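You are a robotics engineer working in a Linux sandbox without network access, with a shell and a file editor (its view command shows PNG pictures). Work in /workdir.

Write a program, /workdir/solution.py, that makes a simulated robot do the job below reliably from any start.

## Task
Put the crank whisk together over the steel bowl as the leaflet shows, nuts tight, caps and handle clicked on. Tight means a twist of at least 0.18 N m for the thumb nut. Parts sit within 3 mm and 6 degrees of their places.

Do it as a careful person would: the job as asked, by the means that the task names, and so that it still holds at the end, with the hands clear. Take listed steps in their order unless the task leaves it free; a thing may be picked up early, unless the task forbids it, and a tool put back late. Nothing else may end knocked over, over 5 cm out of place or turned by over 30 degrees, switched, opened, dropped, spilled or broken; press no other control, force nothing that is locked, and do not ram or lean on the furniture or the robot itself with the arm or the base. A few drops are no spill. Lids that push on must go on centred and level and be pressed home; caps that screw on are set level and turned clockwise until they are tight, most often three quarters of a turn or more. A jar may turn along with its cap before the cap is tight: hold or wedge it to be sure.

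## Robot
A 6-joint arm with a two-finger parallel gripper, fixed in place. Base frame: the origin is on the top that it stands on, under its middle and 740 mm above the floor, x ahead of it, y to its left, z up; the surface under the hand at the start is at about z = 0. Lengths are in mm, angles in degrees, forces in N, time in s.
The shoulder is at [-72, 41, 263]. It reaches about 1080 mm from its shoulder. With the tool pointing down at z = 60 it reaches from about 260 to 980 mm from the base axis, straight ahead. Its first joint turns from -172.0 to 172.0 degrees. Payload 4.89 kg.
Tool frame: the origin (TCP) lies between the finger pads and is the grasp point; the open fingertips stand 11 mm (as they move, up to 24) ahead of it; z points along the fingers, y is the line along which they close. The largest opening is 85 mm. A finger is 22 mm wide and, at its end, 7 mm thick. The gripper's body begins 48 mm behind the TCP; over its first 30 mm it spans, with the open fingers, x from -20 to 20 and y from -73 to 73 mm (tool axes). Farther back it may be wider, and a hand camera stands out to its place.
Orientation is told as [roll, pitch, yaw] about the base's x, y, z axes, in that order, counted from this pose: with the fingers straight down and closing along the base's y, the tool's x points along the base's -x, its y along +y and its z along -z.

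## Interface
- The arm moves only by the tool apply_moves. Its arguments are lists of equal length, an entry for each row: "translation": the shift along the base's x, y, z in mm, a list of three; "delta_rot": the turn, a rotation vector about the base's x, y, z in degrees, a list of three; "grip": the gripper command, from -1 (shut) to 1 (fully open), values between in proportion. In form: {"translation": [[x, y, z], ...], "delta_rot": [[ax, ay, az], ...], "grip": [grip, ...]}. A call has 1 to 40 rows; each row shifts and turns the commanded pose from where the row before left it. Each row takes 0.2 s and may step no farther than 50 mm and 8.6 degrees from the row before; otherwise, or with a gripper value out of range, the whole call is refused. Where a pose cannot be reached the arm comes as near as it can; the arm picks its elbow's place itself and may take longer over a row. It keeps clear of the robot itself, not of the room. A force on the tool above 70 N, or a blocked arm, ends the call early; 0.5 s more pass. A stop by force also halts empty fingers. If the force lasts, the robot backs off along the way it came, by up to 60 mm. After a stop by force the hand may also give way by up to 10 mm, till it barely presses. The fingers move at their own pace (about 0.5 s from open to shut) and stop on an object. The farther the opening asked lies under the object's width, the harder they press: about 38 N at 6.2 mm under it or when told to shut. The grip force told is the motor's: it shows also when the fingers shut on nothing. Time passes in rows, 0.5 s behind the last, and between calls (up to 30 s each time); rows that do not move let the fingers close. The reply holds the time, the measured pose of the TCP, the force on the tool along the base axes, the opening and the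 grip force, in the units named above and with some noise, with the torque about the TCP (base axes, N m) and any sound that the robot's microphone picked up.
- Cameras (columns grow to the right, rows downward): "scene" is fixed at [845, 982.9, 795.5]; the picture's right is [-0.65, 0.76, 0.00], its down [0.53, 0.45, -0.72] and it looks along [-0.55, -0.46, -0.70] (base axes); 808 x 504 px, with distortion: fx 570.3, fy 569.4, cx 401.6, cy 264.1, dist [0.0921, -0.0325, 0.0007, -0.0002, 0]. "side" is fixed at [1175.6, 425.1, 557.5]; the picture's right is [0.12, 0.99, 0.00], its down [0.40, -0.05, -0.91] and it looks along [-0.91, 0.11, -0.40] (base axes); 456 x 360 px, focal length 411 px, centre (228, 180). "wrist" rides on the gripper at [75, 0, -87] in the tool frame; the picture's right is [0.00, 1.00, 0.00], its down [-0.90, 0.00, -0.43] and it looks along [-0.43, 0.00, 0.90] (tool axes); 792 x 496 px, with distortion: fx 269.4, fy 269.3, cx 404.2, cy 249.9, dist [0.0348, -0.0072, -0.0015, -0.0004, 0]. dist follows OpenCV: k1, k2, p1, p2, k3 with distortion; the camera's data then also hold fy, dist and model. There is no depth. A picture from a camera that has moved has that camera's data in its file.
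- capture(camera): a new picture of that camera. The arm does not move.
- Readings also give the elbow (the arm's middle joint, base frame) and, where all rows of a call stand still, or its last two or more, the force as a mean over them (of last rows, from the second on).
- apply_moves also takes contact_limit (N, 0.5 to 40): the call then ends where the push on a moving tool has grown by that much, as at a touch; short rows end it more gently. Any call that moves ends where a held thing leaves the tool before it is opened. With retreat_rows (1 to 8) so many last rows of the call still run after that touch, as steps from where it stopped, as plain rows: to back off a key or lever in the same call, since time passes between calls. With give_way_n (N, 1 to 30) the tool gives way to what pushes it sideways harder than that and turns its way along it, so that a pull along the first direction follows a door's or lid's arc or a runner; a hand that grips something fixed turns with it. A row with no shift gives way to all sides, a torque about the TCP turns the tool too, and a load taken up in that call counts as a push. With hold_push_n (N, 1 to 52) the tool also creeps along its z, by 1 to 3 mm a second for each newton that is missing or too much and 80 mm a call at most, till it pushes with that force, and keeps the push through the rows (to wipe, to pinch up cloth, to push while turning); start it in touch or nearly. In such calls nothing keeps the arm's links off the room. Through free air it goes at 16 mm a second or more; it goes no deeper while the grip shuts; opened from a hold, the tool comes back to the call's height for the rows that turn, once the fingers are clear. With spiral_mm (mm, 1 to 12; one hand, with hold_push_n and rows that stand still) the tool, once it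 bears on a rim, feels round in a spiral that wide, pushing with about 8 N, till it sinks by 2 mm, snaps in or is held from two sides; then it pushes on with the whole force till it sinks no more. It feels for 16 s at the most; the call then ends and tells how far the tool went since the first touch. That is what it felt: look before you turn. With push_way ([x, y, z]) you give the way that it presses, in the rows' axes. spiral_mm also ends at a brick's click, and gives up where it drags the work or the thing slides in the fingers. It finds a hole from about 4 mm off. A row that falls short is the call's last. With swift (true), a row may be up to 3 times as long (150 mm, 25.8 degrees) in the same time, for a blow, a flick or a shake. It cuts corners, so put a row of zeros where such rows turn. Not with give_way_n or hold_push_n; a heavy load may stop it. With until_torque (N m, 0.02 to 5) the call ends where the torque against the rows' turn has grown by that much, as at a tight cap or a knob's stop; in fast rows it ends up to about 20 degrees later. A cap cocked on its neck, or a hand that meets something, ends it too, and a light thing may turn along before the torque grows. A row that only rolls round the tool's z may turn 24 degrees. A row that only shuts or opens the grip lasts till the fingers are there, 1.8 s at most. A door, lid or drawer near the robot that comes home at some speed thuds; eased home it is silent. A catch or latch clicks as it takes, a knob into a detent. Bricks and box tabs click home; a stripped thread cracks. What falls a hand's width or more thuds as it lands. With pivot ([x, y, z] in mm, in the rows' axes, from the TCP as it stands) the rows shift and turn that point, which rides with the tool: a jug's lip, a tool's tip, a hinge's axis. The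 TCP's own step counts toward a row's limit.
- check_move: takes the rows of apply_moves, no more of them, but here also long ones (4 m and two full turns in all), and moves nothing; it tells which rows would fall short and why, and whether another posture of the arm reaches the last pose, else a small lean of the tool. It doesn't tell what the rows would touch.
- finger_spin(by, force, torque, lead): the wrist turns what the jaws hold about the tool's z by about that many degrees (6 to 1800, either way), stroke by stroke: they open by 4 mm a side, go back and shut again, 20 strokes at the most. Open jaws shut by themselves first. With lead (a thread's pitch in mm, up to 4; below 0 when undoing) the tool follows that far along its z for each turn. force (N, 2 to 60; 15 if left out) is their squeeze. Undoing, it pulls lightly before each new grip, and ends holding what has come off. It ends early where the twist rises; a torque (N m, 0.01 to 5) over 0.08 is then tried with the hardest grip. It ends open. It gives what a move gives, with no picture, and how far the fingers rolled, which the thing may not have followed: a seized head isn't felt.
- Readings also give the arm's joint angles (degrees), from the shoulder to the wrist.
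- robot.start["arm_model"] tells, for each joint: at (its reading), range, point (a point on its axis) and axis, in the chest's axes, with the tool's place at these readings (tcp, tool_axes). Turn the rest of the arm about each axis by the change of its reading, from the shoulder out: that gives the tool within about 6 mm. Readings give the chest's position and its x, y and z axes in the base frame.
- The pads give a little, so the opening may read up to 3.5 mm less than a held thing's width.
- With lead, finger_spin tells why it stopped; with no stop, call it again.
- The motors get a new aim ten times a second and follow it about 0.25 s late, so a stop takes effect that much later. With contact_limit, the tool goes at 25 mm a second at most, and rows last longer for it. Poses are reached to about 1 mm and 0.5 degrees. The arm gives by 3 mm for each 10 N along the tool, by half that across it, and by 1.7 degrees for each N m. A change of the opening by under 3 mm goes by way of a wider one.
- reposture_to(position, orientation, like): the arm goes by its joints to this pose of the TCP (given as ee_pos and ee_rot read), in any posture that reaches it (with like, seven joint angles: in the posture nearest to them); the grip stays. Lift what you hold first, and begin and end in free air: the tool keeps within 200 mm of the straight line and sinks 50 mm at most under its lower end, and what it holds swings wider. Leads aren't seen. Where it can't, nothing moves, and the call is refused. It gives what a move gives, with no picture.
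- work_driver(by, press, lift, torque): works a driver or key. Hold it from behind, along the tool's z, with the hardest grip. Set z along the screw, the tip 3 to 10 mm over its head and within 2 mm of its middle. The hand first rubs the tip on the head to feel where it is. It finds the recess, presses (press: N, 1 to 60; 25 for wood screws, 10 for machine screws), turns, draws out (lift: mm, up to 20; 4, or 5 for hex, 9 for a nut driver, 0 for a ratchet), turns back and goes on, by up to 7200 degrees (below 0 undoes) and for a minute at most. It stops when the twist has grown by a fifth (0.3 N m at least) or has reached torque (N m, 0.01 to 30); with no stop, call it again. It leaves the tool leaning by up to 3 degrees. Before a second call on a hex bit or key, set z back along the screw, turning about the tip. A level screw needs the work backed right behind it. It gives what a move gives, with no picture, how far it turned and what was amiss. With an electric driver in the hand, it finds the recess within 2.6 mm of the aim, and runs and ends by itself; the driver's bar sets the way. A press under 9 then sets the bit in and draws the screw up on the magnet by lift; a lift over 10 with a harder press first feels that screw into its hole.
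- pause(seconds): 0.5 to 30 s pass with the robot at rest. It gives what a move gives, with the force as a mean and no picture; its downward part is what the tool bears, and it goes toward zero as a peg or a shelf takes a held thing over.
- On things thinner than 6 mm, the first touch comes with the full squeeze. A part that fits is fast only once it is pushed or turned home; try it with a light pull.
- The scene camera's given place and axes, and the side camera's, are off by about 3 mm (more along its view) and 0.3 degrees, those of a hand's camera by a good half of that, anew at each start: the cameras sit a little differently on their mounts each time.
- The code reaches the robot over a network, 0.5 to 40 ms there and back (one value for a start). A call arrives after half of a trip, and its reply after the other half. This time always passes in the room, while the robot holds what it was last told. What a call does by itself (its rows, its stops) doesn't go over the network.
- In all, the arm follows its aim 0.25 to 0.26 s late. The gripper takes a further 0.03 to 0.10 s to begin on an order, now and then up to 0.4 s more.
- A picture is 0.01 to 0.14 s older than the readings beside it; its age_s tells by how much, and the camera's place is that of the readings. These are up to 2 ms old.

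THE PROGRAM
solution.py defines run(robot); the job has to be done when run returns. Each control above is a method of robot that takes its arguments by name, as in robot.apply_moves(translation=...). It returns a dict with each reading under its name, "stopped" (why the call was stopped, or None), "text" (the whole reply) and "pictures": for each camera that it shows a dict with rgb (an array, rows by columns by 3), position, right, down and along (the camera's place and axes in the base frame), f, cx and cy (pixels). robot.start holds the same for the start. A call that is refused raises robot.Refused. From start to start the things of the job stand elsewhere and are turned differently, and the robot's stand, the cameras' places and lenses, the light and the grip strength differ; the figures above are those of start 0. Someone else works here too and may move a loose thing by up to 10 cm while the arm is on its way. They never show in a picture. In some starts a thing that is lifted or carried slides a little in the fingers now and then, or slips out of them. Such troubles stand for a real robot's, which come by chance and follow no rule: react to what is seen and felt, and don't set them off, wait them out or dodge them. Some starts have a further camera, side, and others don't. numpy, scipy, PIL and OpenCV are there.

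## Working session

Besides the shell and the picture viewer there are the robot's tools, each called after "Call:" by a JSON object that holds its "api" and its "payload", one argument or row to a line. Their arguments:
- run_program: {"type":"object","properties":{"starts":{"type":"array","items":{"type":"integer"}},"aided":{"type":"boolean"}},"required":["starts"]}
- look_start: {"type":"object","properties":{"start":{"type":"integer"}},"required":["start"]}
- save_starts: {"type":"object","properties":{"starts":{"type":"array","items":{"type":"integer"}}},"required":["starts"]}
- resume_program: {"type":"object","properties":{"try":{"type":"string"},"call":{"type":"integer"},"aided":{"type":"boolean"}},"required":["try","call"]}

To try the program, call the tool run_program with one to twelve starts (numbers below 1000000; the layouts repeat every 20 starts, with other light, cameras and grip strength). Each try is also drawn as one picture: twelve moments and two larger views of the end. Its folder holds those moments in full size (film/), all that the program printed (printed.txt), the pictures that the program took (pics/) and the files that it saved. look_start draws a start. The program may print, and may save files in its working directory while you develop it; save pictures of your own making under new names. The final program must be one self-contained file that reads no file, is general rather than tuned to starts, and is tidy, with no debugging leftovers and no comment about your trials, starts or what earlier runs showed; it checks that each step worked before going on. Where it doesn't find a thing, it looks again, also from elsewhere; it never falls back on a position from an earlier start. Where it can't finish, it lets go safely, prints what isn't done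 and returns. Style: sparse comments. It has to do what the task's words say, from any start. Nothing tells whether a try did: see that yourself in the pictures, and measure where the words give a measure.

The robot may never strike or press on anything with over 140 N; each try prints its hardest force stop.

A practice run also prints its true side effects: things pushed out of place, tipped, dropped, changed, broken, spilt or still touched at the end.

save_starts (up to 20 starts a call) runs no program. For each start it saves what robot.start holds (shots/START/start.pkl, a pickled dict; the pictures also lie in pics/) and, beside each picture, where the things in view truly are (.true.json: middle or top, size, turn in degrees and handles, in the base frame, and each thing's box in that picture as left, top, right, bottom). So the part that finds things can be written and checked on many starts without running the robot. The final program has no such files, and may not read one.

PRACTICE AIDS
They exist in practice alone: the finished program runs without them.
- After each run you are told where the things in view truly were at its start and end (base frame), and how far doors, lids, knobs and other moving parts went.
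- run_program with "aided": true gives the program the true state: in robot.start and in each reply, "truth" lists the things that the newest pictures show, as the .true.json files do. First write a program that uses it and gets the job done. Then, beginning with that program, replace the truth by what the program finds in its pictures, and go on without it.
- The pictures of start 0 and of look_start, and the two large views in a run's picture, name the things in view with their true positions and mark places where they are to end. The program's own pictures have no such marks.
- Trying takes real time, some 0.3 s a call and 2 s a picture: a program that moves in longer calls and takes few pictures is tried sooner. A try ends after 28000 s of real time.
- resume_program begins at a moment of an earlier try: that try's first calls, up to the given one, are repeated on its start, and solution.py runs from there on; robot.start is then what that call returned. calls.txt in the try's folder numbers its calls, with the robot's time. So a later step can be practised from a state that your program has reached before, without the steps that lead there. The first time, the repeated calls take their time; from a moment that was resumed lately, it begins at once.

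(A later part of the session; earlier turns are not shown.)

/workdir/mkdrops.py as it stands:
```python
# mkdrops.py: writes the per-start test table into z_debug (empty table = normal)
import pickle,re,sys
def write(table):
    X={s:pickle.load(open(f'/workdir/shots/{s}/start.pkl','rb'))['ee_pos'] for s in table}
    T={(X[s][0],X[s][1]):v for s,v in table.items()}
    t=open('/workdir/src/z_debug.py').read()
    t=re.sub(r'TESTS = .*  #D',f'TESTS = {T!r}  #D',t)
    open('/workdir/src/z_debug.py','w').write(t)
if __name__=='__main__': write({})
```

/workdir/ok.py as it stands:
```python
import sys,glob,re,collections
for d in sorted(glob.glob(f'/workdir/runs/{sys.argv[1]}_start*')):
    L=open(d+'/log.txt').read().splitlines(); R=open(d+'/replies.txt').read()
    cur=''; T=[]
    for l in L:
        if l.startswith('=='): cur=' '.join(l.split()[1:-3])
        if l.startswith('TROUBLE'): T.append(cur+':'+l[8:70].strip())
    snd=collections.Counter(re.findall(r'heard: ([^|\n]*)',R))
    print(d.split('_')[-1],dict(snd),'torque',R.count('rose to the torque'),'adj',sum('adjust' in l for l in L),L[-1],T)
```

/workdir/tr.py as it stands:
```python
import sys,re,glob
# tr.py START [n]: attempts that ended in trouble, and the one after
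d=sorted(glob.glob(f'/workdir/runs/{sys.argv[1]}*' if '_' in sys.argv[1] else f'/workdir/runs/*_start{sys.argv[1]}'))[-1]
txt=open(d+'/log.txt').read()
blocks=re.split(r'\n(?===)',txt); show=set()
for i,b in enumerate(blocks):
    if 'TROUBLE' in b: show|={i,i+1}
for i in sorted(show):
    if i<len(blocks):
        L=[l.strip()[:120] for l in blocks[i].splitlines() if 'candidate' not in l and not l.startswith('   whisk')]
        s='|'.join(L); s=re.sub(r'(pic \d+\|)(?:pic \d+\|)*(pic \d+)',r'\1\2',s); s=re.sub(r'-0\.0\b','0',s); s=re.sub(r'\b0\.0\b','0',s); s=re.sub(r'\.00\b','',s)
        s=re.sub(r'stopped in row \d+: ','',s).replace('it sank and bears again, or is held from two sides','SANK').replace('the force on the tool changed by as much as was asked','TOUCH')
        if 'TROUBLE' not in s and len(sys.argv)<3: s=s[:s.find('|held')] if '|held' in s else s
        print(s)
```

Call:
{"api": "run_program", "payload": {
  "starts": [81,82,83,84,85,86,87,88,89,78],
  "aided": true
}}

```text
start 81: the program ran to its end; ended at 1198 s after 665 calls; force stops 0; side effects: none; picture: runs/037_start81/film.png
truly, at the start (base frame, mm): whisk stand middle [381.0, 290.0, 79.0], turned 4.0 degrees; bowl ring middle [129.0, 258.0, 6.0], turned -16.0 degrees; footed steel bowl middle [-3.0, 488.0, 52.0], turned -82.0 degrees; gear bridge middle [406.0, 442.0, 37.0], turned 0.0 degrees; spacer middle [650.0, 277.0, 20.0], turned 160.0 degrees; wire whisk middle [801.0, 324.0, 22.0], turned -142.0 degrees; small gear middle [839.0, 535.0, 9.0], turned -117.0 degrees; spacer middle [657.0, 331.0, 20.0], turned -90.0 degrees; wire whisk middle [798.0, 219.0, 22.0], turned -115.0 degrees; small gear middle [588.0, 288.0, 9.0], turned 159.0 degrees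; crank gear middle [767.0, 193.0, 32.0], turned 47.0 degrees; sugar funnel middle [785.0, 455.0, 116.0], turned 0.0 degrees; thumb nut middle [715.0, 542.0, 8.0], turned 179.0 degrees; spindle cap middle [592.0, 197.0, 7.0], turned -68.0 degrees; thumb nut middle [610.0, 376.0, 8.0], turned -114.0 degrees; spindle cap middle [874.0, 329.0, 7.0], turned 29.0 degrees
truly, at the end (base frame, mm): whisk stand middle [381.0, 289.0, 79.0], turned 4.0 degrees; bowl ring middle [381.0, 289.0, 24.0], turned -12.0 degrees; footed steel bowl middle [381.0, 290.0, 70.0], turned -148.0 degrees; gear bridge middle [380.0, 316.0, 169.0], turned 4.0 degrees; spacer middle [508.0, 298.0, 113.0], turned 176.0 degrees; wire whisk middle [340.0, 286.0, 111.0], turned -136.0 degrees; small gear middle [424.0, 292.0, 158.0], turned 127.0 degrees; spacer middle [253.0, 280.0, 113.0], turned -159.0 degrees; wire whisk middle [424.0, 291.0, 111.0], turned -162.0 degrees; small gear middle [340.0, 286.0, 158.0], turned 43.0 degrees; crank gear middle [396.0, 290.0, 181.0], turned 4.0 degrees; sugar funnel middle [377.0, 352.0, 148.0], turned 64.0 degrees; thumb nut middle [509.0, 297.0, 153.0], turned -98.0 degrees; spindle cap middle [340.0, 286.0, 175.0], turned -45.0 degrees; thumb nut middle [253.0, 281.0, 153.0], turned -37.0 degrees; spindle cap middle [424.0, 291.0, 175.0], turned 32.0 degrees

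start 82: the program ran to its end; ended at 1531 s after 877 calls; force stops 0; side effects: none; picture: runs/037_start82/film.png
truly, at the start (base frame, mm): whisk stand middle [383.0, -97.0, 79.0], turned 58.0 degrees; bowl ring middle [213.0, 101.0, 6.0], turned -71.0 degrees; footed steel bowl middle [381.0, 300.0, 52.0], turned 44.0 degrees; gear bridge middle [592.0, 49.0, 37.0], turned -43.0 degrees; spacer middle [648.0, -159.0, 20.0], turned -173.0 degrees; wire whisk middle [597.0, -169.0, 22.0], turned 148.0 degrees; small gear middle [944.0, -116.0, 9.0], turned 112.0 degrees; spacer middle [667.0, -432.0, 20.0], turned -135.0 degrees; wire whisk middle [850.0, -284.0, 26.0], turned 9.0 degrees; small gear middle [750.0, -463.0, 9.0], turned 92.0 degrees; crank gear middle [656.0, -264.0, 32.0], turned -14.0 degrees; sugar funnel middle [865.0, -236.0, 116.0], turned -40.0 degrees; thumb nut middle [675.0, -516.0, 8.0], turned -35.0 degrees; spindle cap middle [701.0, -399.0, 7.0], turned 125.0 degrees; thumb nut middle [921.0, -403.0, 8.0], turned -130.0 degrees; spindle cap middle [415.0, -418.0, 7.0], turned -74.0 degrees
truly, at the end (base frame, mm): whisk stand middle [381.0, -96.0, 79.0], turned 58.0 degrees; bowl ring middle [383.0, -94.0, 24.0], turned -122.0 degrees; footed steel bowl middle [382.0, -95.0, 70.0], turned -66.0 degrees; gear bridge middle [405.0, -110.0, 169.0], turned -122.0 degrees; spacer middle [449.0, 13.0, 113.0], turned -131.0 degrees; wire whisk middle [404.0, -59.0, 111.0], turned -175.0 degrees; small gear middle [360.0, -131.0, 158.0], turned 0.0 degrees; spacer middle [313.0, -204.0, 113.0], turned 99.0 degrees; wire whisk middle [360.0, -131.0, 111.0], turned 73.0 degrees; small gear middle [404.0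, -59.0, 158.0], turned -8.0 degrees; crank gear middle [374.0, -108.0, 181.0], turned -122.0 degrees; sugar funnel middle [437.0, -129.0, 148.0], turned -48.0 degrees; thumb nut middle [313.0, -204.0, 153.0], turned -77.0 degrees; spindle cap middle [360.0, -131.0, 175.0], turned 127.0 degrees; thumb nut middle [450.0, 12.0, 153.0], turned -159.0 degrees; spindle cap middle [404.0, -59.0, 175.0], turned -111.0 degrees

start 83: the program ran to its end; ended at 1300 s after 748 calls; force stops 0; side effects: none; picture: runs/037_start83/film.png
truly, at the start (base frame, mm): whisk stand middle [470.0, -81.0, 79.0], turned -45.0 degrees; bowl ring middle [286.0, 112.0, 6.0], turned -33.0 degrees; footed steel bowl middle [344.0, 379.0, 52.0], turned -55.0 degrees; gear bridge middle [571.0, 82.0, 37.0], turned -46.0 degrees; spacer middle [649.0, -178.0, 20.0], turned -143.0 degrees; wire whisk middle [875.0, -319.0, 22.0], turned -57.0 degrees; small gear middle [710.0, -234.0, 9.0], turned -52.0 degrees; spacer middle [628.0, -324.0, 20.0], turned -20.0 degrees; wire whisk middle [786.0, -429.0, 22.0], turned 149.0 degrees; small gear middle [620.0, -230.0, 9.0], turned -170.0 degrees; crank gear middle [407.0, -435.0, 32.0], turned 178.0 degrees; sugar funnel middle [831.0, -244.0, 116.0], turned -51.0 degrees; thumb nut middle [337.0, -224.0, 8.0], turned 2.0 degrees; spindle cap middle [570.0, -38.0, 7.0], turned 130.0 degrees; thumb nut middle [664.0, -410.0, 8.0], turned -14.0 degrees; spindle cap middle [492.0, -258.0, 7.0], turned 13.0 degrees
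truly, at the end (base frame, mm): whisk stand middle [470.0, -81.0, 79.0], turned -45.0 degrees; bowl ring middle [468.0, -81.0, 24.0], turned -24.0 degrees; footed steel bowl middle [469.0, -81.0, 70.0], turned -120.0 degrees; gear bridge middle [488.0, -62.0, 169.0], turned -45.0 degrees; spacer middle [378.0, 9.0, 113.0], turned 146.0 degrees; wire whisk middle [499.0, -111.0, 111.0], turned -144.0 degrees; small gear middle [499.0, -111.0, 158.0], turned 25.0 degrees; spacer middle [560.0, -172.0, 113.0], turned -11.0 degrees; wire whisk middle [439.0, -51.0, 111.0], turned 171.0 degrees; small gear middle [439.0, -51.0, 158.0], turned 60.0 degrees; crank gear middle [479.0, -92.0, 181.0], turned -44.0 degrees; sugar funnel middle [514.0, -36.0, 148.0], turned 9.0 degrees; thumb nut middle [379.0, 9.0, 153.0], turned -49.0 degrees; spindle cap middle [499.0, -111.0, 175.0], turned 49.0 degrees; thumb nut middle [560.0, -172.0, 153.0], turned -34.0 degrees; spindle cap middle [439.0, -51.0, 175.0], turned -77.0 degrees

start 84: the program ran to its end; ended at 1433 s after 847 calls; force stops 0; side effects: none; picture: runs/037_start84/film.png
truly, at the start (base frame, mm): whisk stand middle [470.0, -59.0, 79.0], turned -49.0 degrees; bowl ring middle [279.0, 97.0, 6.0], turned -43.0 degrees; footed steel bowl middle [336.0, 368.0, 52.0], turned -116.0 degrees; gear bridge middle [576.0, 72.0, 37.0], turned -51.0 degrees; spacer middle [861.0, -372.0, 20.0], turned -75.0 degrees; wire whisk middle [903.0, -66.0, 22.0], turned -51.0 degrees; small gear middle [543.0, -512.0, 9.0], turned 74.0 degrees; spacer middle [961.0, -314.0, 20.0], turned 38.0 degrees; wire whisk middle [438.0, -349.0, 22.0], turned 31.0 degrees; small gear middle [775.0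, -44.0, 9.0], turned -45.0 degrees; crank gear middle [643.0, -367.0, 32.0], turned 39.0 degrees; sugar funnel middle [868.0, -244.0, 116.0], turned -45.0 degrees; thumb nut middle [622.0, -236.0, 8.0], turned 106.0 degrees; spindle cap middle [424.0, -339.0, 7.0], turned 136.0 degrees; thumb nut middle [415.0, -260.0, 8.0], turned 164.0 degrees; spindle cap middle [393.0, -202.0, 7.0], turned 115.0 degrees
truly, at the end (base frame, mm): whisk stand middle [469.0, -59.0, 79.0], turned -48.0 degrees; bowl ring middle [469.0, -59.0, 24.0], turned -26.0 degrees; footed steel bowl middle [469.0, -58.0, 70.0], turned 177.0 degrees; gear bridge middle [490.0, -41.0, 169.0], turned -48.0 degrees; spacer middle [554.0, -155.0, 113.0], turned -50.0 degrees; wire whisk middle [497.0, -91.0, 111.0], turned -24.0 degrees; small gear middle [442.0, -28.0, 158.0], turned 70.0 degrees; spacer middle [384.0, 37.0, 113.0], turned -133.0 degrees; wire whisk middle [442.0, -28.0, 111.0], turned 117.0 degrees; small gear middle [497.0, -91.0, 158.0], turned -134.0 degrees; crank gear middle [479.0, -70.0, 181.0], turned -48.0 degrees; sugar funnel middle [517.0, -17.0, 148.0], turned 18.0 degrees; thumb nut middle [554.0, -154.0, 153.0], turned 59.0 degrees; spindle cap middle [442.0, -28.0, 175.0], turned 162.0 degrees; thumb nut middle [384.0, 37.0, 153.0], turned -163.0 degrees; spindle cap middle [497.0, -91.0, 175.0], turned 22.0 degrees

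start 85: the program ran to its end; ended at 1230 s after 664 calls; force stops 0; side effects: none; picture: runs/037_start85/film.png
truly, at the start (base frame, mm): whisk stand middle [415.0, -191.0, 79.0], turned 75.0 degrees; bowl ring middle [208.0, -35.0, 6.0], turned -51.0 degrees; footed steel bowl middle [361.0, 319.0, 52.0], turned 106.0 degrees; gear bridge middle [597.0, -19.0, 37.0], turned -44.0 degrees; spacer middle [925.0, -413.0, 20.0], turned 157.0 degrees; wire whisk middle [562.0, -386.0, 22.0], turned -54.0 degrees; small gear middle [708.0, -456.0, 9.0], turned 169.0 degrees; spacer middle [584.0, -337.0, 20.0], turned -71.0 degrees; wire whisk middle [778.0, -452.0, 22.0], turned 176.0 degrees; small gear middle [658.0, -505.0, 9.0], turned 66.0 degrees; crank gear middle [678.0, -318.0, 32.0], turned -46.0 degrees; sugar funnel middle [858.0, -309.0, 116.0], turned -59.0 degrees; thumb nut middle [607.0, -247.0, 8.0], turned -167.0 degrees; spindle cap middle [561.0, -411.0, 7.0], turned -50.0 degrees; thumb nut middle [884.0, -460.0, 8.0], turned -112.0 degrees; spindle cap middle [816.0, -538.0, 7.0], turned -154.0 degrees
truly, at the end (base frame, mm): whisk stand middle [414.0, -191.0, 79.0], turned 75.0 degrees; bowl ring middle [414.0, -190.0, 24.0], turned -60.0 degrees; footed steel bowl middle [415.0, -191.0, 70.0], turned 13.0 degrees; gear bridge middle [441.0, -198.0, 169.0], turned -105.0 degrees; spacer middle [381.0, -314.0, 113.0], turned -144.0 degrees; wire whisk middle [424.0, -151.0, 111.0], turned -51.0 degrees; small gear middle [403.0, -230.0, 158.0], turned 109.0 degrees; spacer middle [448.0, -67.0, 113.0], turned -93.0 degrees; wire whisk middle [403.0, -231.0, 111.0], turned -19.0 degrees; small gear middle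 [424.0, -151.0, 158.0], turned 74.0 degrees; crank gear middle [410.0, -205.0, 181.0], turned -106.0 degrees; sugar funnel middle [475.0, -208.0, 148.0], turned -49.0 degrees; thumb nut middle [381.0, -314.0, 153.0], turned 168.0 degrees; spindle cap middle [424.0, -151.0, 175.0], turned -80.0 degrees; thumb nut middle [447.0, -67.0, 153.0], turned -138.0 degrees; spindle cap middle [403.0, -231.0, 175.0], turned 155.0 degrees

start 86: the program ran to its end; ended at 1469 s after 827 calls; force stops 0; side effects: none; picture: runs/037_start86/film.png
truly, at the start (base frame, mm): whisk stand middle [462.0, -146.0, 79.0], turned -39.0 degrees; bowl ring middle [205.0, -40.0, 6.0], turned -55.0 degrees; footed steel bowl middle [358.0, 185.0, 52.0], turned -47.0 degrees; gear bridge middle [570.0, 0.0, 37.0], turned -42.0 degrees; spacer middle [441.0, -447.0, 20.0], turned -13.0 degrees; wire whisk middle [623.0, -479.0, 22.0], turned -45.0 degrees; small gear middle [687.0, -333.0, 9.0], turned -29.0 degrees; spacer middle [869.0, -487.0, 20.0], turned -32.0 degrees; wire whisk middle [780.0, -172.0, 64.0], turned -43.0 degrees; small gear middle [759.0, -359.0, 9.0], turned -2.0 degrees; crank gear middle [646.0, -278.0, 32.0], turned -122.0 degrees; sugar funnel middle [874.0, -286.0, 116.0], turned -30.0 degrees; thumb nut middle [767.0, -609.0, 8.0], turned -154.0 degrees; spindle cap middle [511.0, -365.0, 7.0], turned -96.0 degrees; thumb nut middle [476.0, -406.0, 8.0], turned 123.0 degrees; spindle cap middle [768.0, -440.0, 7.0], turned -113.0 degrees
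truly, at the end (base frame, mm): whisk stand middle [462.0, -146.0, 79.0], turned -39.0 degrees; bowl ring middle [461.0, -145.0, 24.0], turned -16.0 degrees; footed steel bowl middle [462.0, -146.0, 70.0], turned -92.0 degrees; gear bridge middle [480.0, -125.0, 169.0], turned -39.0 degrees; spacer middle [561.0, -228.0, 113.0], turned 73.0 degrees; wire whisk middle [431.0, -119.0, 111.0], turned 20.0 degrees; small gear middle [431.0, -119.0, 158.0], turned -53.0 degrees; spacer middle [364.0, -64.0, 113.0], turned 72.0 degrees; wire whisk middle [496.0, -173.0, 111.0], turned -133.0 degrees; small gear middle [496.0, -173.0, 158.0], turned -65.0 degrees; crank gear middle [475.0, -156.0, 181.0], turned -39.0 degrees; sugar funnel middle [504.0, -97.0, 148.0], turned 36.0 degrees; thumb nut middle [363.0, -65.0, 153.0], turned 18.0 degrees; spindle cap middle [496.0, -173.0, 175.0], turned -90.0 degrees; thumb nut middle [561.0, -227.0, 153.0], turned -177.0 degrees; spindle cap middle [431.0, -119.0, 175.0], turned -108.0 degrees

start 87: the program ran to its end; ended at 1318 s after 737 calls; force stops 0; side effects: none; picture: runs/037_start87/film.png
truly, at the start (base frame, mm): whisk stand middle [475.0, -142.0, 79.0], turned -45.0 degrees; bowl ring middle [221.0, -21.0, 6.0], turned -70.0 degrees; footed steel bowl middle [334.0, 196.0, 52.0], turned -44.0 degrees; gear bridge middle [579.0, -11.0, 37.0], turned -51.0 degrees; spacer middle [830.0, -159.0, 20.0], turned 58.0 degrees; wire whisk middle [982.0, -312.0, 22.0], turned 41.0 degrees; small gear middle [556.0, -602.0, 9.0], turned -154.0 degrees; spacer middle [782.0, -504.0, 20.0], turned 29.0 degrees; wire whisk middle [906.0, -243.0, 25.0], turned 160.0 degrees; small gear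 middle [554.0, -397.0, 9.0], turned 113.0 degrees; crank gear middle [705.0, -274.0, 32.0], turned -45.0 degrees; sugar funnel middle [859.0, -302.0, 116.0], turned -46.0 degrees; thumb nut middle [698.0, -435.0, 8.0], turned -171.0 degrees; spindle cap middle [672.0, -626.0, 7.0], turned 71.0 degrees; thumb nut middle [472.0, -306.0, 8.0], turned 31.0 degrees; spindle cap middle [799.0, -364.0, 7.0], turned 179.0 degrees
truly, at the end (base frame, mm): whisk stand middle [475.0, -142.0, 79.0], turned -45.0 degrees; bowl ring middle [476.0, -142.0, 24.0], turned -112.0 degrees; footed steel bowl middle [475.0, -142.0, 70.0], turned -71.0 degrees; gear bridge middle [495.0, -123.0, 169.0], turned -45.0 degrees; spacer middle [384.0, -51.0, 113.0], turned 160.0 degrees; wire whisk middle [506.0, -173.0, 111.0], turned 156.0 degrees; small gear middle [446.0, -113.0, 158.0], turned -144.0 degrees; spacer middle [566.0, -232.0, 113.0], turned 34.0 degrees; wire whisk middle [446.0, -113.0, 111.0], turned 109.0 degrees; small gear middle [506.0, -173.0, 158.0], turned 143.0 degrees; crank gear middle [487.0, -152.0, 181.0], turned -43.0 degrees; sugar funnel middle [521.0, -96.0, 148.0], turned 14.0 degrees; thumb nut middle [566.0, -232.0, 153.0], turned 176.0 degrees; spindle cap middle [446.0, -113.0, 175.0], turned 92.0 degrees; thumb nut middle [384.0, -52.0, 153.0], turned -80.0 degrees; spindle cap middle [506.0, -173.0, 175.0], turned 89.0 degrees

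start 88: the program ran to its end; ended at 914 s after 388 calls; force stops 0; side effects: none; picture: runs/037_start88/film.png
truly, at the start (base frame, mm): whisk stand middle [424.0, 278.0, 79.0], turned -2.0 degrees; bowl ring middle [139.0, 298.0, 6.0], turned 31.0 degrees; footed steel bowl middle [56.0, 545.0, 52.0], turned -158.0 degrees; gear bridge middle [440.0, 469.0, 37.0], turned 0.0 degrees; spacer middle [902.0, 274.0, 20.0], turned 1.0 degrees; wire whisk middle [655.0, 455.0, 78.0], turned 0.0 degrees; small gear middle [910.0, 95.0, 9.0], turned 91.0 degrees; spacer middle [812.0, 269.0, 20.0], turned -97.0 degrees; wire whisk middle [843.0, 207.0, 22.0], turned 149.0 degrees; small gear middle [696.0, 196.0, 9.0], turned -178.0 degrees; crank gear middle [737.0, 360.0, 32.0], turned 7.0 degrees; sugar funnel middle [820.0, 454.0, 116.0], turned 0.0 degrees; thumb nut middle [422.0, 106.0, 8.0], turned -9.0 degrees; spindle cap middle [593.0, 144.0, 7.0], turned 117.0 degrees; thumb nut middle [715.0, 585.0, 8.0], turned -3.0 degrees; spindle cap middle [625.0, 313.0, 7.0], turned 69.0 degrees
truly, at the end (base frame, mm): whisk stand middle [423.0, 276.0, 79.0], turned -1.0 degrees; bowl ring middle [422.0, 277.0, 24.0], turned -1.0 degrees; footed steel bowl middle [422.0, 277.0, 70.0], turned 152.0 degrees; gear bridge middle [423.0, 304.0, 170.0], turned -1.0 degrees; spacer middle [294.0, 279.0, 113.0], turned 4.0 degrees; wire whisk middle [655.0, 455.0, 78.0], turned 0.0 degrees; small gear middle [910.0, 95.0, 9.0], turned 91.0 degrees; spacer middle [551.0, 273.0, 113.0], turned -48.0 degrees; wire whisk middle [380.0, 276.0, 111.0], turned 21.0 degrees; small gear middle [696.0, 196.0, 9.0], turned -178.0 degrees; crank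 gear middle [737.0, 360.0, 32.0], turned 7.0 degrees; sugar funnel middle [820.0, 454.0, 116.0], turned 0.0 degrees; thumb nut middle [295.0, 279.0, 153.0], turned -74.0 degrees; spindle cap middle [593.0, 144.0, 7.0], turned 117.0 degrees; thumb nut middle [551.0, 273.0, 153.0], turned -30.0 degrees; spindle cap middle [625.0, 313.0, 7.0], turned 69.0 degrees
Stopped, as the whisk is not to be found. Not built in: whisk, gear, gear, cap, cap, funnel, crank, handle, blue cap.

start 89: the program ran to its end; ended at 1432 s after 767 calls; force stops 0; side effects: none; picture: runs/037_start89/film.png
truly, at the start (base frame, mm): whisk stand middle [349.0, 43.0, 79.0], turned 89.0 degrees; bowl ring middle [191.0, 93.0, 6.0], turned 15.0 degrees; footed steel bowl middle [113.0, 316.0, 52.0], turned -173.0 degrees; gear bridge middle [429.0, 277.0, 37.0], turned -2.0 degrees; spacer middle [937.0, -22.0, 20.0], turned 0.0 degrees; wire whisk middle [837.0, 391.0, 23.0], turned -84.0 degrees; small gear middle [683.0, 190.0, 9.0], turned 53.0 degrees; spacer middle [600.0, 163.0, 20.0], turned 132.0 degrees; wire whisk middle [742.0, 88.0, 22.0], turned 3.0 degrees; small gear middle [787.0, 442.0, 9.0], turned 76.0 degrees; crank gear middle [501.0, 113.0, 32.0], turned -145.0 degrees; sugar funnel middle [833.0, 300.0, 116.0], turned 2.0 degrees; thumb nut middle [901.0, 110.0, 8.0], turned 166.0 degrees; spindle cap middle [710.0, 73.0, 7.0], turned -171.0 degrees; thumb nut middle [807.0, -103.0, 8.0], turned -152.0 degrees; spindle cap middle [652.0, -20.0, 7.0], turned -98.0 degrees
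truly, at the end (base frame, mm): whisk stand middle [348.0, 43.0, 79.0], turned 89.0 degrees; bowl ring middle [347.0, 42.0, 24.0], turned 5.0 degrees; footed steel bowl middle [347.0, 43.0, 70.0], turned 94.0 degrees; gear bridge middle [375.0, 42.0, 170.0], turned -91.0 degrees; spacer middle [351.0, 171.0, 113.0], turned 70.0 degrees; wire whisk middle [347.0, 1.0, 111.0], turned -111.0 degrees; small gear middle [347.0, 1.0, 158.0], turned 22.0 degrees; spacer middle [345.0, -84.0, 113.0], turned 60.0 degrees; wire whisk middle [350.0, 86.0, 111.0], turned -158.0 degrees; small gear middle [350.0, 86.0, 158.0], turned -51.0 degrees; crank gear middle [348.0, 28.0, 181.0], turned -90.0 degrees; sugar funnel middle [412.0, 42.0, 149.0], turned -20.0 degrees; thumb nut middle [351.0, 171.0, 153.0], turned 156.0 degrees; spindle cap middle [350.0, 86.0, 175.0], turned 128.0 degrees; thumb nut middle [344.0, -85.0, 153.0], turned 164.0 degrees; spindle cap middle [347.0, 1.0, 175.0], turned -159.0 degrees

start 78: the program ran to its end; ended at 1356 s after 738 calls; force stops 0; side effects: none; picture: runs/037_start78/film.png
truly, at the start (base frame, mm): whisk stand middle [455.0, 60.0, 79.0], turned 70.0 degrees; bowl ring middle [163.0, 252.0, 6.0], turned 14.0 degrees; footed steel bowl middle [70.0, 500.0, 52.0], turned -32.0 degrees; gear bridge middle [412.0, 410.0, 37.0], turned 2.0 degrees; spacer middle [506.0, 286.0, 20.0], turned -18.0 degrees; wire whisk middle [863.0, 191.0, 22.0], turned -7.0 degrees; small gear middle [908.0, 164.0, 9.0], turned -126.0 degrees; spacer middle [962.0, 238.0, 20.0], turned -164.0 degrees; wire whisk middle [821.0, 236.0, 23.0], turned 175.0 degrees; small gear middle [660.0, 146.0, 9.0], turned -101.0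 degrees; crank gear middle [731.0, 12.0, 32.0], turned -106.0 degrees; sugar funnel middle [854.0, 415.0, 116.0], turned 3.0 degrees; thumb nut middle [901.0, 253.0, 8.0], turned 150.0 degrees; spindle cap middle [776.0, 246.0, 7.0], turned 135.0 degrees; thumb nut middle [836.0, 78.0, 8.0], turned 8.0 degrees; spindle cap middle [549.0, 267.0, 7.0], turned 171.0 degrees
truly, at the end (base frame, mm): whisk stand middle [452.0, 61.0, 79.0], turned 70.0 degrees; bowl ring middle [452.0, 61.0, 24.0], turned -41.0 degrees; footed steel bowl middle [452.0, 60.0, 70.0], turned -111.0 degrees; gear bridge middle [479.0, 51.0, 170.0], turned -110.0 degrees; spacer middle [496.0, 181.0, 113.0], turned 63.0 degrees; wire whisk middle [468.0, 100.0, 111.0], turned -72.0 degrees; small gear middle [468.0, 99.0, 158.0], turned -66.0 degrees; spacer middle [409.0, -60.0, 113.0], turned 107.0 degrees; wire whisk middle [438.0, 20.0, 111.0], turned 161.0 degrees; small gear middle [438.0, 20.0, 158.0], turned 44.0 degrees; crank gear middle [448.0, 45.0, 182.0], turned -108.0 degrees; sugar funnel middle [514.0, 38.0, 149.0], turned -36.0 degrees; thumb nut middle [409.0, -60.0, 153.0], turned 80.0 degrees; spindle cap middle [468.0, 100.0, 175.0], turned 172.0 degrees; thumb nut middle [496.0, 181.0, 153.0], turned -42.0 degrees; spindle cap middle [438.0, 20.0, 175.0], turned -66.0 degrees
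```

```bash
cd /workdir && python3 mkdrops.py; python3 ok.py 037; python3 tr.py 037_start88 | tail -80
```

```text
start78 {'snap': 4} torque 2 adj 7 END 1353.80 80.77 292 MB ['bowl:the bowl slipped out of the fingers', 'bridge:the bridge slipped out of the fingers', 'blue cap:it is not where it was']
start81 {'snap': 4} torque 2 adj 5 END 1196.50 79.05 295 MB []
start82 {'snap': 4} torque 2 adj 6 END 1529.20 83.88 299 MB ['whisk:it is not where it was', 'whisk:the whisk slipped out of the fingers', 'gear:the grasp missed', 'handle:the handle slipped out of the fingers']
start83 {'snap': 4} torque 2 adj 5 END 1297.80 70.85 301 MB ['bowl:the grasp missed', 'bowl:it does not go in']
start84 {'snap': 4} torque 2 adj 5 END 1431.30 94.69 305 MB ['bowl:the bowl slipped out of the fingers', 'spacer:the spacer slipped out of the fingers', 'whisk:the whisk slipped out of the fingers', 'whisk:it is not where it was', 'gear:the grasp missed']
start85 {'snap': 4} torque 2 adj 5 END 1228.50 68.13 302 MB []
start86 {'snap': 4} torque 2 adj 5 END 1467.20 86.70 294 MB ['ring:the ring slipped out of the fingers', 'spacer:it does not go in', 'nut:the nut slipped out of the fingers', 'nut:it is not where it was']
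start87 {'snap': 4} torque 2 adj 6 END 1316.00 72.13 302 MB []
start88 {} torque 2 adj 2 END 906.60 118.95 343 MB []
start89 {'snap': 4} torque 2 adj 5 END 1430.20 81.15 298 MB ['bowl:it does not go in', 'handle:it does not go in']
```

```bash
cd /workdir && cat src/g_scene.py; ls; ls runs | tail -12
```

```text
# ---------------------------------------------------------------- knowing the table

LARGE = ("stand", "rack", "bowl", "bridge", "leaflet")
VIVID = ("funnel", "crank", "blue cap", "gear")
STOCK = [*LARGE, "funnel", "ring", "crank", "blue cap", "handle", *2 * ["gear", "whisk", "spacer", "nut", "cap"]]


class Scene:
    """Where the things are, and the looking that keeps this true."""

    def __init__(self, robot, arm):
        self.robot, self.arm = robot, arm
        self.lens = View(robot.start["pictures"]["wrist"], arm.tool, 85.0)
        self.mount = self.lens.mount = arm.tool.inverse() @ self.lens.fixed
        self.things, self.walls, self.unknown, self.reserved = [], [], [], []
        self.tint, self.table, self.half = None, None, None
        self.misses, self.fallen = [], set()  # parts that were not where they were taken to be; kinds that may have tumbled

    @property
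    def held(self):
        return self.arm.held

    def all(self, kind):
        return [thing for thing in self.things if thing.kind == kind]

    def solids(self, *without):
        return self.walls + self.unknown + [solid for thing in self.things if thing not in (self.held, *without) for solid in thing.solids]

    def cover(self, *without):
        return [MOUNT_PLATE, *[solid for thing in self.things if thing not in without for solid in thing.cover]]

    def picture(self):
        reply = self.robot.capture(camera="wrist")
        view = View(reply["pictures"]["wrist"], self.arm.tool, self.arm.width, self.mount)
        keep(view, self, reply)  #D
        return view if self.tint is None else label_colours(view, self.tint)

    def tolls(self, lattice):
        """What passing each node costs: an empty hand keeps high, a load low and over bare table."""
        if self.held is None:
            return np.broadcast_to(np.maximum(165 - lattice.levels, 0) / 50, lattice.nodes.shape)
        offsets = np.array([tool.R @ self.held.seat.p for tool in lattice.spine])
        ground = flat(lattice.places[:, :, 0] + offsets[:, None]).reshape(-1, 3) + 8 * Z
        deep = [MOUNT_PLATE, *(rod(100, 0, 99).moved(bowl.pose) for bowl in self.all("bowl") if bowl is not self.held)]
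        risky = (Obstacles(deep).distances(ground).min(0) < 25) | (np.abs(self.table.into(ground)[:, :2]) > self.half - 70).any(1)
        crowded = Obstacles(self.solids()).distances(ground).min(0) < 25
        return (8 * risky + 1.5 * crowded).reshape(len(offsets), -1, 1) + np.abs(lattice.levels - 40) / 60

    def way(self, clearance, start, goal):
        lattice = Lattice(clearance, start, goal)
        return lattice.way(self.tolls(lattice))

    def detour(self, clearance, start, goal):
        """A way by a roomy stop that lies out beside the goal or the start, or None."""
        for end, swing in itertools.product((goal, start), (-20, 20)):
            out = turn(swing * Z) @ flat(end.p - SHOULDER)
            stop = Pose(flat(SHOULDER) + 520 * unit(out) + 320 * Z, turn(swing * Z) @ end.R)
            last = clearance.gap(goal) > 0 and clearance.strain([stop]) < 1 and self.way(clearance, stop, goal)
            first = last and self.way(clearance, start, stop)
            if first:
                log("   detour", stop.p)  #D
                return first[0] + last[0], np.r_[first[1], last[1]]
        return None

    def travel(self, goal, opening=None):
        """Takes the hand to a pose, slowly where it is tight; tells whether there was a way."""
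        arm, solids = self.arm, self.solids()
        if posture(goal) is None:
            return False
        if opening is not None and (opening < arm.opening or Clearance(solids, opening).of_hand(arm.aim) > 4):
            arm.opening = opening
        clearance = (Clearance(solids, arm.opening) if self.held is None else
                     Clearance(solids, arm.width, self.held.seat.out(skin_of(self.held.kind))))
        way = self.way(clearance, arm.aim, goal) or self.detour(clearance, arm.aim, goal)
        if way is None or way[1].min() < 8: log("   way", way and way[1].min())  #D
        if way is None or not arm.reaches(way[0]):
            return False
        try:
            arm.follow(way[0], np.clip(1.8 * way[1], 7, 36 if self.held is None else 26))
        finally:
            if "on something outside" in (arm.reply["stopped"] or ""):
                self.walls = [Solid(wall.pose, wall.half + 25, False) for wall in self.walls]
        if opening not in (None, arm.opening):
            arm.grip(opening)
        return True

    def view_from(self, tool):
        """A list with the picture from this pose, empty if the hand does not get there."""
        try:
            return [self.picture()] if self.travel(tool, 85) else []
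        except Trouble as trouble:  #D
            log("TROUBLE looking", str(trouble))  #D
            return []  #D
        except Trouble:
            return []

    def vantage(self, point, yaw, lean, distance):
        tool = tool_pose(ZERO, yaw, lean)
        camera = tool @ self.mount
        return tool.shifted(point - camera.p - distance * (turn(10 * camera.R[:, 0]) @ camera.axis))

    def inspect(self, points, centres, distance, most, own=None, leans=(0, 25)):
        """Pictures that between them show the points, or a good part of their own thing, from near by and from different sides."""
        options = [self.vantage(centre, yaw, lean, distance) for centre in centres for yaw in range(0, 360, 45) for lean in leans]
        options = [tool for tool in options if posture(tool) is not None]
        cover, sights, worth = self.cover(own), [], []
        for tool in options:
            self.lens.tool = tool
            offset = points - self.lens.camera.p
            sights.append(unit(offset))
            shown = self.lens.shows(points, cover, 25)
            worth.append(shown * np.minimum(distance / norm(offset), 1) ** 2 * (own is None or shown.mean() > 0.2))
        sights, worth, views = np.array(sights), np.array(worth), []
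        clearance = Clearance(self.solids(), 85)
        while len(views) < most and worth.any():
            now = posture(self.arm.aim)
            trips = [0 if now is None else np.abs(posture(tool) - now).max() for tool in options]
            best = np.argmax(worth.sum(1) / (1 + np.array(trips) / 600))
            seen = self.view_from(options[best]) if clearance.strain([options[best]]) < 1.2 else []
            if seen:
                views += seen
                worth *= 1 - worth[best] * (0.4 + 0.6 * np.exp(((sights * sights[best]).sum(-1) - 1) / 0.1))
            worth[best] = 0
        return views

    def overview(self):
        """High pictures round the place that the scene camera looks at."""
        camera = View(self.robot.start["pictures"]["scene"]).camera
        middle = camera.p - camera.axis * camera.p[2] / camera.axis[2]
        offset = flat(middle - SHOULDER)
        over = flat(SHOULDER) + unit(offset) * np.clip(norm(offset), 480, 620) + 420 * Z
        if not self.things:
            self.arm.follow([self.arm.aim.shifted(max(420 - self.arm.aim.p[2], 0) * Z)], 36)
        views = [view for yaw in (-135, -45, 45, 135) for view in self.view_from(tool_pose(over, bearing(offset) + yaw, 5))]
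        if not views:
            raise Trouble("no way to a place to look from")
        self.tint = table_tint(views, middle) if self.tint is None else self.tint
        views = [label_colours(view, self.tint) for view in views]
        for name in {"scene", "side"} & set(self.robot.start["pictures"]):
            view = View(self.robot.capture(camera=name)["pictures"][name])
            views.append(label_colours(view, table_tint([view], middle)))
        if self.table is None:
            self.table, self.half = Search(views, Pose(middle), (950, 950)).table()
        return views

    def raise_walls(self):
        """The room's walls stand at the table's edges behind the leaflet, where a sill juts out, and behind the bowl."""
        for thing in self.all("leaflet") + self.all("bowl"):
            place = self.table.into(thing.pose.p)[:2]
            axis = np.argmin(self.half - np.abs(place)) if not self.walls else 1 - axis
            spans = [(-1500, 1500), (-1500, 1500), (-100, 1500)]
            near = self.half[axis] - 30 if thing.kind == "leaflet" else max(self.half[axis], abs(place[axis]) + 110)
            spans[axis] = sorted(np.sign(place[axis]) * np.array([near, near + 330]))
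            self.walls.append(box(*spans).moved(self.table))

    def survey(self):
        views = self.overview()
        self.identify(Search(views, self.table, self.half), LARGE)
        if self.missing(LARGE):
            views += self.inspect_all(views, [])
            self.identify(Search(views, self.table, self.half, self.things), LARGE)
        if self.missing(("stand", "bowl", "bridge")):
            raise Trouble(f"not found: {', '.join(self.missing(LARGE))}")
        self.raise_walls()
        views += self.inspect_all(views, self.things)
        for attempt in range(3):
            bridge = self.loose("bridge")[0]
            close = self.inspect(bridge.pose.out(frame_of(60, 29, 12)), [bridge.pose.out(12 * Z)], 205, 4)
            if self.refine(bridge, close[-1:], 10) > 0.25:
                break
            self.seek(bridge)
        close = [view for view in close if (likeness(bridge, [view], self.cover(bridge)) or 0) > 0.7]
        self.refine(bridge, close)
        calibrate(self.mount, [view for view in views[::2] + close if view.tool], [bridge, *self.all("stand")])
        log("mount", self.mount.p)  #D
        for thing in self.things:
            if thing is not bridge:
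                self.refine(thing, views + close, 12)
        self.identify(Search(views + close, self.table, self.half, self.things))
        for whisk in self.all("whisk"):
            self.refine(whisk, self.look_at(whisk), 6)

    def inspect_all(self, views, known):
        """Closer pictures of every place that the given views do not show to be bare."""
        points = Search(views, self.table, self.half, known).doubtful()
        points = points[Obstacles([MOUNT_PLATE, *self.solids()]).distances(points).min(0) > 8]
        self.unknown = [box((-1500, 1500), (-1500, 1500), (0, 150))]
        try:
            return self.inspect(points, np.unique(np.round(points / [130, 130, 10]), axis=0) * [130, 130, 10], 350, 8)
        finally:
            self.unknown = []

    def missing(self, kinds=STOCK):
        return [kind for kind in dict.fromkeys(kinds) if len(self.all(kind)) < STOCK.count(kind)]

    def refine(self, thing, views, search=0.0, doubt=10.0):
        """Fits a thing that rests on the table to the nearest views; returns the share of its outline that is matched."""
        middle = thing.pose.out(LOOKS[thing.kind].inner)
        cover = self.cover(thing)
        views = [view for view in views if view.shows(middle, cover).mean() > 0.3]
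        blur = [norm(view.camera.p - thing.pose.p) / view.focal[0] * (1 if view.tool else 3) for view in views]
        views = [views[i] for i in np.argsort(blur)[:5] if blur[i] < min(blur) + 1.2]
        if not views or not len(thing.shape.edges):
            return 0.0
        turns = 60 < thing.pose.tilt < 150 or thing.kind in ("stand", "rack", "bridge", "crank")
        if thing.kind == "whisk" and len(views) > 2:
            pose, matched = self.fit_whisk(thing, views, cover, search)
        else:
            seeds = [thing.pose @ upright(ZERO, yaw) for yaw in ((0, -1.3, 1.3, -2.6, 2.6) if thing.kind == "stand" else (0,))]
            pose, matched = best_fit(thing.shape, seeds, views, SLIDE_TURN if turns else SLIDE, cover, search, doubt=doubt)
        if thing.kind == "crank" and pose.tilt < 10:
            pose = best_fit(LEVER, [pose @ upright(ZERO, yaw) for yaw in (0, -18, 18)], views, TURN, cover, 10, True)[0]
            pose, matched = fit(thing.shape, pose, views, SLIDE_TURN, cover, doubt=2)
        if matched > 0.25:
            thing.pose = pose
        return matched

    @staticmethod
    def fit_whisk(thing, views, cover, search):
        """A whisk may lean on something or hang; most often it lies flat, which is told more exactly."""
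        pose, matched = fit(thing.shape, thing.pose, views, np.r_[SHIFT, swings(*thing.pose.R.T[:2])], cover, search)
        if pose.tilt > 70 and pose.p[2] < 36:
            tilt = LYING if pose.tilt < 105 else NOSED
            lying = Pose(flat(pose.p) + whisk_height(tilt) * Z, resting("whisk", tilt, bearing(pose.axis)).R)
            lying, share = fit(thing.shape, lying, views, SLIDE_TURN, cover, 3)
            log("   whisk", pose.tilt, pose.p[2], matched, share)  #D
            if share > matched - 0.08:
                return lying, share
        return pose, matched

    def look_at(self, thing, distance=200):
        """Close pictures of a thing, or of both ends of the stand; from farther off and more aslant where the hand has no room."""
        points, views = thing.shape.edges[::4, 0], []
        parts = [points[(side * points[:, 0] > 40) & (points[:, 2] < 20)] for side in (-1, 1)] if thing.kind == "stand" else [points]
        for part in map(thing.pose.out, parts):
            seen = []
            for scale, leans in ((1, (0, 25)), (1.4, (0, 25, 45)), (2, (-15, 10, 35, 55))):
                if len(seen) < 2:
                    seen += self.inspect(part, [part.mean(0)], scale * distance, 4 - len(parts) - len(seen), thing, leans)
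            views += seen
        return views

    def measure(self, thing, ways, poses=None, shape=None, search=4.0, least=0.3):
        """Fits a thing, from the likeliest of some poses, to close pictures from several sides; tells whether they show it."""
        views, cover, poses = self.look_at(thing), self.cover(thing), poses or [thing.pose]
        if views and thing.kind == "stand":
            rests = [upright(ZERO, thing.pose.yaw + yaw) for yaw in range(-24, 25, 2)]
            found = Search(views, Pose(flat(thing.pose.p)), (230, 230)).candidates("stand", rests, 1)
            poses += [seen.pose @ upright(ZERO, yaw) for seen in found for yaw in (-1.5, -0.75, 0, 0.75, 1.5)]
        pose, matched = best_fit(shape or thing.shape, poses, views, ways, cover, search, True) if views else (None, 0.0)
        log("  measure", thing.kind, views and pose.p - thing.pose.p, views and turn_vector(pose.R @ thing.pose.R.T), matched, len(views))  #D
        if matched > least:
            thing.pose = pose
        return matched > least

    def examine(self, thing):
        """Finds out how a part lies that may have tumbled; tells whether it is there."""
        def best_of(poses, search):
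            fits = [fit(thing.shape, pose, views, SLIDE_TURN, cover, search, thing.kind in HOLLOW) for pose in poses]
            return max(fits, key=lambda item: item[1] + (0.15 * bore_shown(thing.kind, item[0], views, cover) if thing.kind in BORED else 0))

        if thing.kind == "whisk":
            return self.refine(thing, self.look_at(thing), 8) > 0.25
        views, cover = self.look_at(thing, 240 if thing.kind in HOLLOW else 170), self.cover(thing)
        if not views:
            return False
        core, level = LOOKS[thing.kind].inner.mean(0), self.level_under(thing) * Z
        rests = leanings(thing) if thing.kind in HOLLOW else tumbles(thing.kind)
        poses = [rest.shifted(flat(thing.pose.out(core) - rest.out(core)) + level) for rest in rests]
        pose, matched = best_of(poses, 14 if thing.kind in (*HOLLOW, "handle", "funnel") else 8)
        log("  examine", thing.kind, pose.p, pose.tilt, matched)  #D
        if thing.kind in BORED and 45 < pose.tilt < 135 and matched > 0.25:
            middle = Pose(pose.out(skin_of(thing.kind)).mean(0))
            views += [view for yaw in (0, 180) for view in self.view_from(self.vantage(middle.p, bearing(pose.axis) + yaw, 25, 170))]
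            pose, matched = best_of([middle @ spin @ middle.inverse() @ pose for spin in spins(180)], 5)
            log("   ends", bearing(pose.axis), matched, bore_shown(thing.kind, pose, views, cover), len(views))  #D
        if len(views) > 1 and (matched < 0.6 or thing.kind in HOLLOW):
            askew, share = fit(thing.shape, pose, views, np.r_[SHIFT, swings(X, Y, Z)], cover, 4, thing.kind in HOLLOW)
            log("   askew", askew.tilt, askew.p - pose.p, share)  #D
            pose, matched = (askew, share) if share > matched + 0.1 else (pose, matched)
        least = 0.18 if thing.kind in VIVID else 0.55 if thing.kind in ("cap", "spacer") else 0.3
        found = matched > least and apart(Thing(thing.kind, pose), Obstacles(cover))
        if found:
            thing.pose, thing.fell = pose, True
        return found

    def level_under(self, thing):
        """The height of the nearest level surface under a part's middle; the bridge may also span the bowl."""
        middle = thing.skin.mean(0)
        props = [solid for other in self.things if other.kind in ("stand", "rack", "bridge") and other is not thing
                 for solid in other.solids if not solid.round]
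        props += [bowl.solids[-1] for bowl in self.all("bowl") if thing.kind == "bridge"]
        tops = [solid.pose.p[2] + solid.half[2] for solid in props if Obstacles([solid]).gap(flat(middle)[None] + solid.pose.p[2] * Z) < 2]
        return max((top for top in tops if top < middle[2]), default=0.0)

    def candidates(self, search, kind, tumbled):
        if not tumbled:
            return search.candidates(kind, LOOKS[kind].rests, 10 if kind == "whisk" else 4)
        found = [(thing, level) for level in (0, 18, 112, 145) for thing in search.candidates(
            kind, [rest.shifted(level * Z) for rest in tumbles(kind)], 10 if kind == "whisk" else 3)]
        return sorted((thing for thing, level in found if abs(self.level_under(thing) - level) < 12), key=lambda thing: -thing.score)

    def best_match(self, search, kind, tumbled):
        """The likeliest thing of a kind, fitted to the pictures, and how sure it is."""
        best, surest = None, 0.0
        for thing in self.candidates(search, kind, tumbled):
            matched = 0.6 if kind == "leaflet" else self.refine(thing, search.views, 12 if kind in LARGE else 6)
            sure = thing.score + (2 * matched - 0.5 if kind == "whisk" else max(matched, 0.5 * (kind in LARGE)))
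            sure -= 0.25 * np.clip(sum(miss.kind == kind and norm(miss.pose.p - thing.pose.p) < 12 for miss in self.misses) - 1, 0, 2)
            log("  candidate", kind, thing.pose.p, thing.pose.tilt, thing.score, matched)  #D
            if not apart(thing, Obstacles(self.cover())):
                continue
            if sure > surest:
                best, surest = thing, sure
            if sure > 1.1:
                break
        return best, surest

    def identify(self, search, kinds=STOCK, thorough=False):
        """Adds the missing things that the search shows, the plainest first."""
        for bar, anyhow in ((1.1, False), (0.75, False), (0.7, True))[:2 + thorough]:
            for kind in self.missing(kinds):
                for attempt in range(3):
                    tumbled = anyhow or kind in self.fallen
                    thing, sure = self.best_match(search, kind, tumbled) if self.missing([kind]) else (None, 0)
                    if sure < bar:
                        break
                    self.things.append(thing)
                    search.explain(thing)
                    if tumbled and kind in (*TILTS, *HOLLOW, "whisk") and not self.examine(thing):
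                        self.things.remove(thing)
        self.fallen &= set(self.missing())

    def forget_moved(self, views, middle, span):
        """Drops the loose parts near a place that the views no longer show there."""
        near = [thing for thing in self.things if thing.host is None and thing.kind not in ("leaflet", "stand", "rack")
                and norm(flat(thing.pose.p - middle)) < span]
        shares = [likeness(thing, views, self.cover(thing)) for thing in near]
        gone = [thing for thing, share in zip(near, shares) if share is not None and share < 0.35]
        log("  gone", [(thing.kind, share) for thing, share in zip(near, shares) if share is not None and share < 0.7])  #D
        for thing in gone:
            self.forget(thing)

    def forget(self, thing):
        self.things.remove(thing)
        if thing.fell or any(miss.kind == thing.kind for miss in self.misses):
            self.fallen.add(thing.kind)

    def seek(self, thing):
        """Looks round its last place for a part that is not there any more."""
        known = list(self.things)
        self.forget(thing)
        self.misses.append(thing)
        middle, span = flat(thing.pose.p) + 10 * Z, 150 + norm(LOOKS[thing.kind].inner[:, :2]).max()
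        views = self.inspect(middle + sheet_of((-span, span), (-span, span), 0, 40), middle + 70 * circle(4), 330, 3)
        if views:
            self.forget_moved(views, middle, span)
            gone = [other.kind for other in known if other not in self.things]
            self.identify(Search(views, Pose(flat(middle)), (span + 50, span + 50), self.things), gone, True)

    def loose(self, kind):
        """The parts of this kind that are not built in yet; looks all over the table if none is known."""
        for attempt in range(3):
            found = [thing for thing in self.all(kind) if thing.host is None]
            if found:
                return found
            if attempt < 2:
                views = self.overview()
                self.forget_moved(views, self.table.p, np.inf)
                views += self.inspect_all(views, self.things)
                search = Search(views, self.table, self.half, self.things)
                self.identify(search)
                self.identify(search, [kind], True)
        raise Missing(f"the {kind} is not to be found")
__pycache__
build.py
cal.py
dev.py
e40.py
e41.py
ed.py
ev.py
exp_rest.py
geo.py
lay.py
layouts.pkl
leaf.py
lg.sh
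lib0.py
lib1.py
lint.py
mkdrops.py
ok.py
paper
paper.py
pics
pq.sh
pr.sh
runs
rv.py
sc.py
shots
show.py
solution.py
src
src023
src025
src026
src030
src031
src033
src034b
src036
start0
steps1.py
survey0.py
survey1.py
syn.py
t1.py
t10.py
t11.py
t12.py
t13.py
t14.py
t15.py
t16.py
t17.py
t18.py
t19.py
t2.py
t20.py
t21.py
t22.py
t23.py
t24.py
t25.py
t26.py
t27.py
t28.py
t29.py
t3.py
t30.py
t31.py
t32.py
t33.py
t34.py
t35.py
t36.py
t37.py
t38.py
t39.py
t4.py
t40.py
t41.py
t42.py
t43.py
t44.py
t45.py
t46.py
t47.py
t48.py
t49.py
t5.py
t50.py
t51.py
t52.py
t53.py
t54.py
t55.py
t56.py
t57.py
t58.py
t59.py
t6.py
t60.py
t61.py
t62.py
t63.py
t64.py
t65.py
t66.py
t67.py
t68.py
t69.py
t7.py
t70.py
t71.py
t72.py
t73.py
t74.py
t75.py
t76.py
t77.py
t78.py
t79.py
t8.py
t80.py
t81.py
t82.out
t82.py
t83.pkl
t83.py
t84.out
t84.pkl
t84.py
t85.py
t86.py
t87.py
t88.pkl
t88.py
t89.py
t9.py
t90.py
topv.py
tr.py
truth.py
tv.py
v
whisks.pkl
woods.pkl
036_start76
036_start79
037_start78
037_start81
037_start82
037_start83
037_start84
037_start85
037_start86
037_start87
037_start88
037_start89
```

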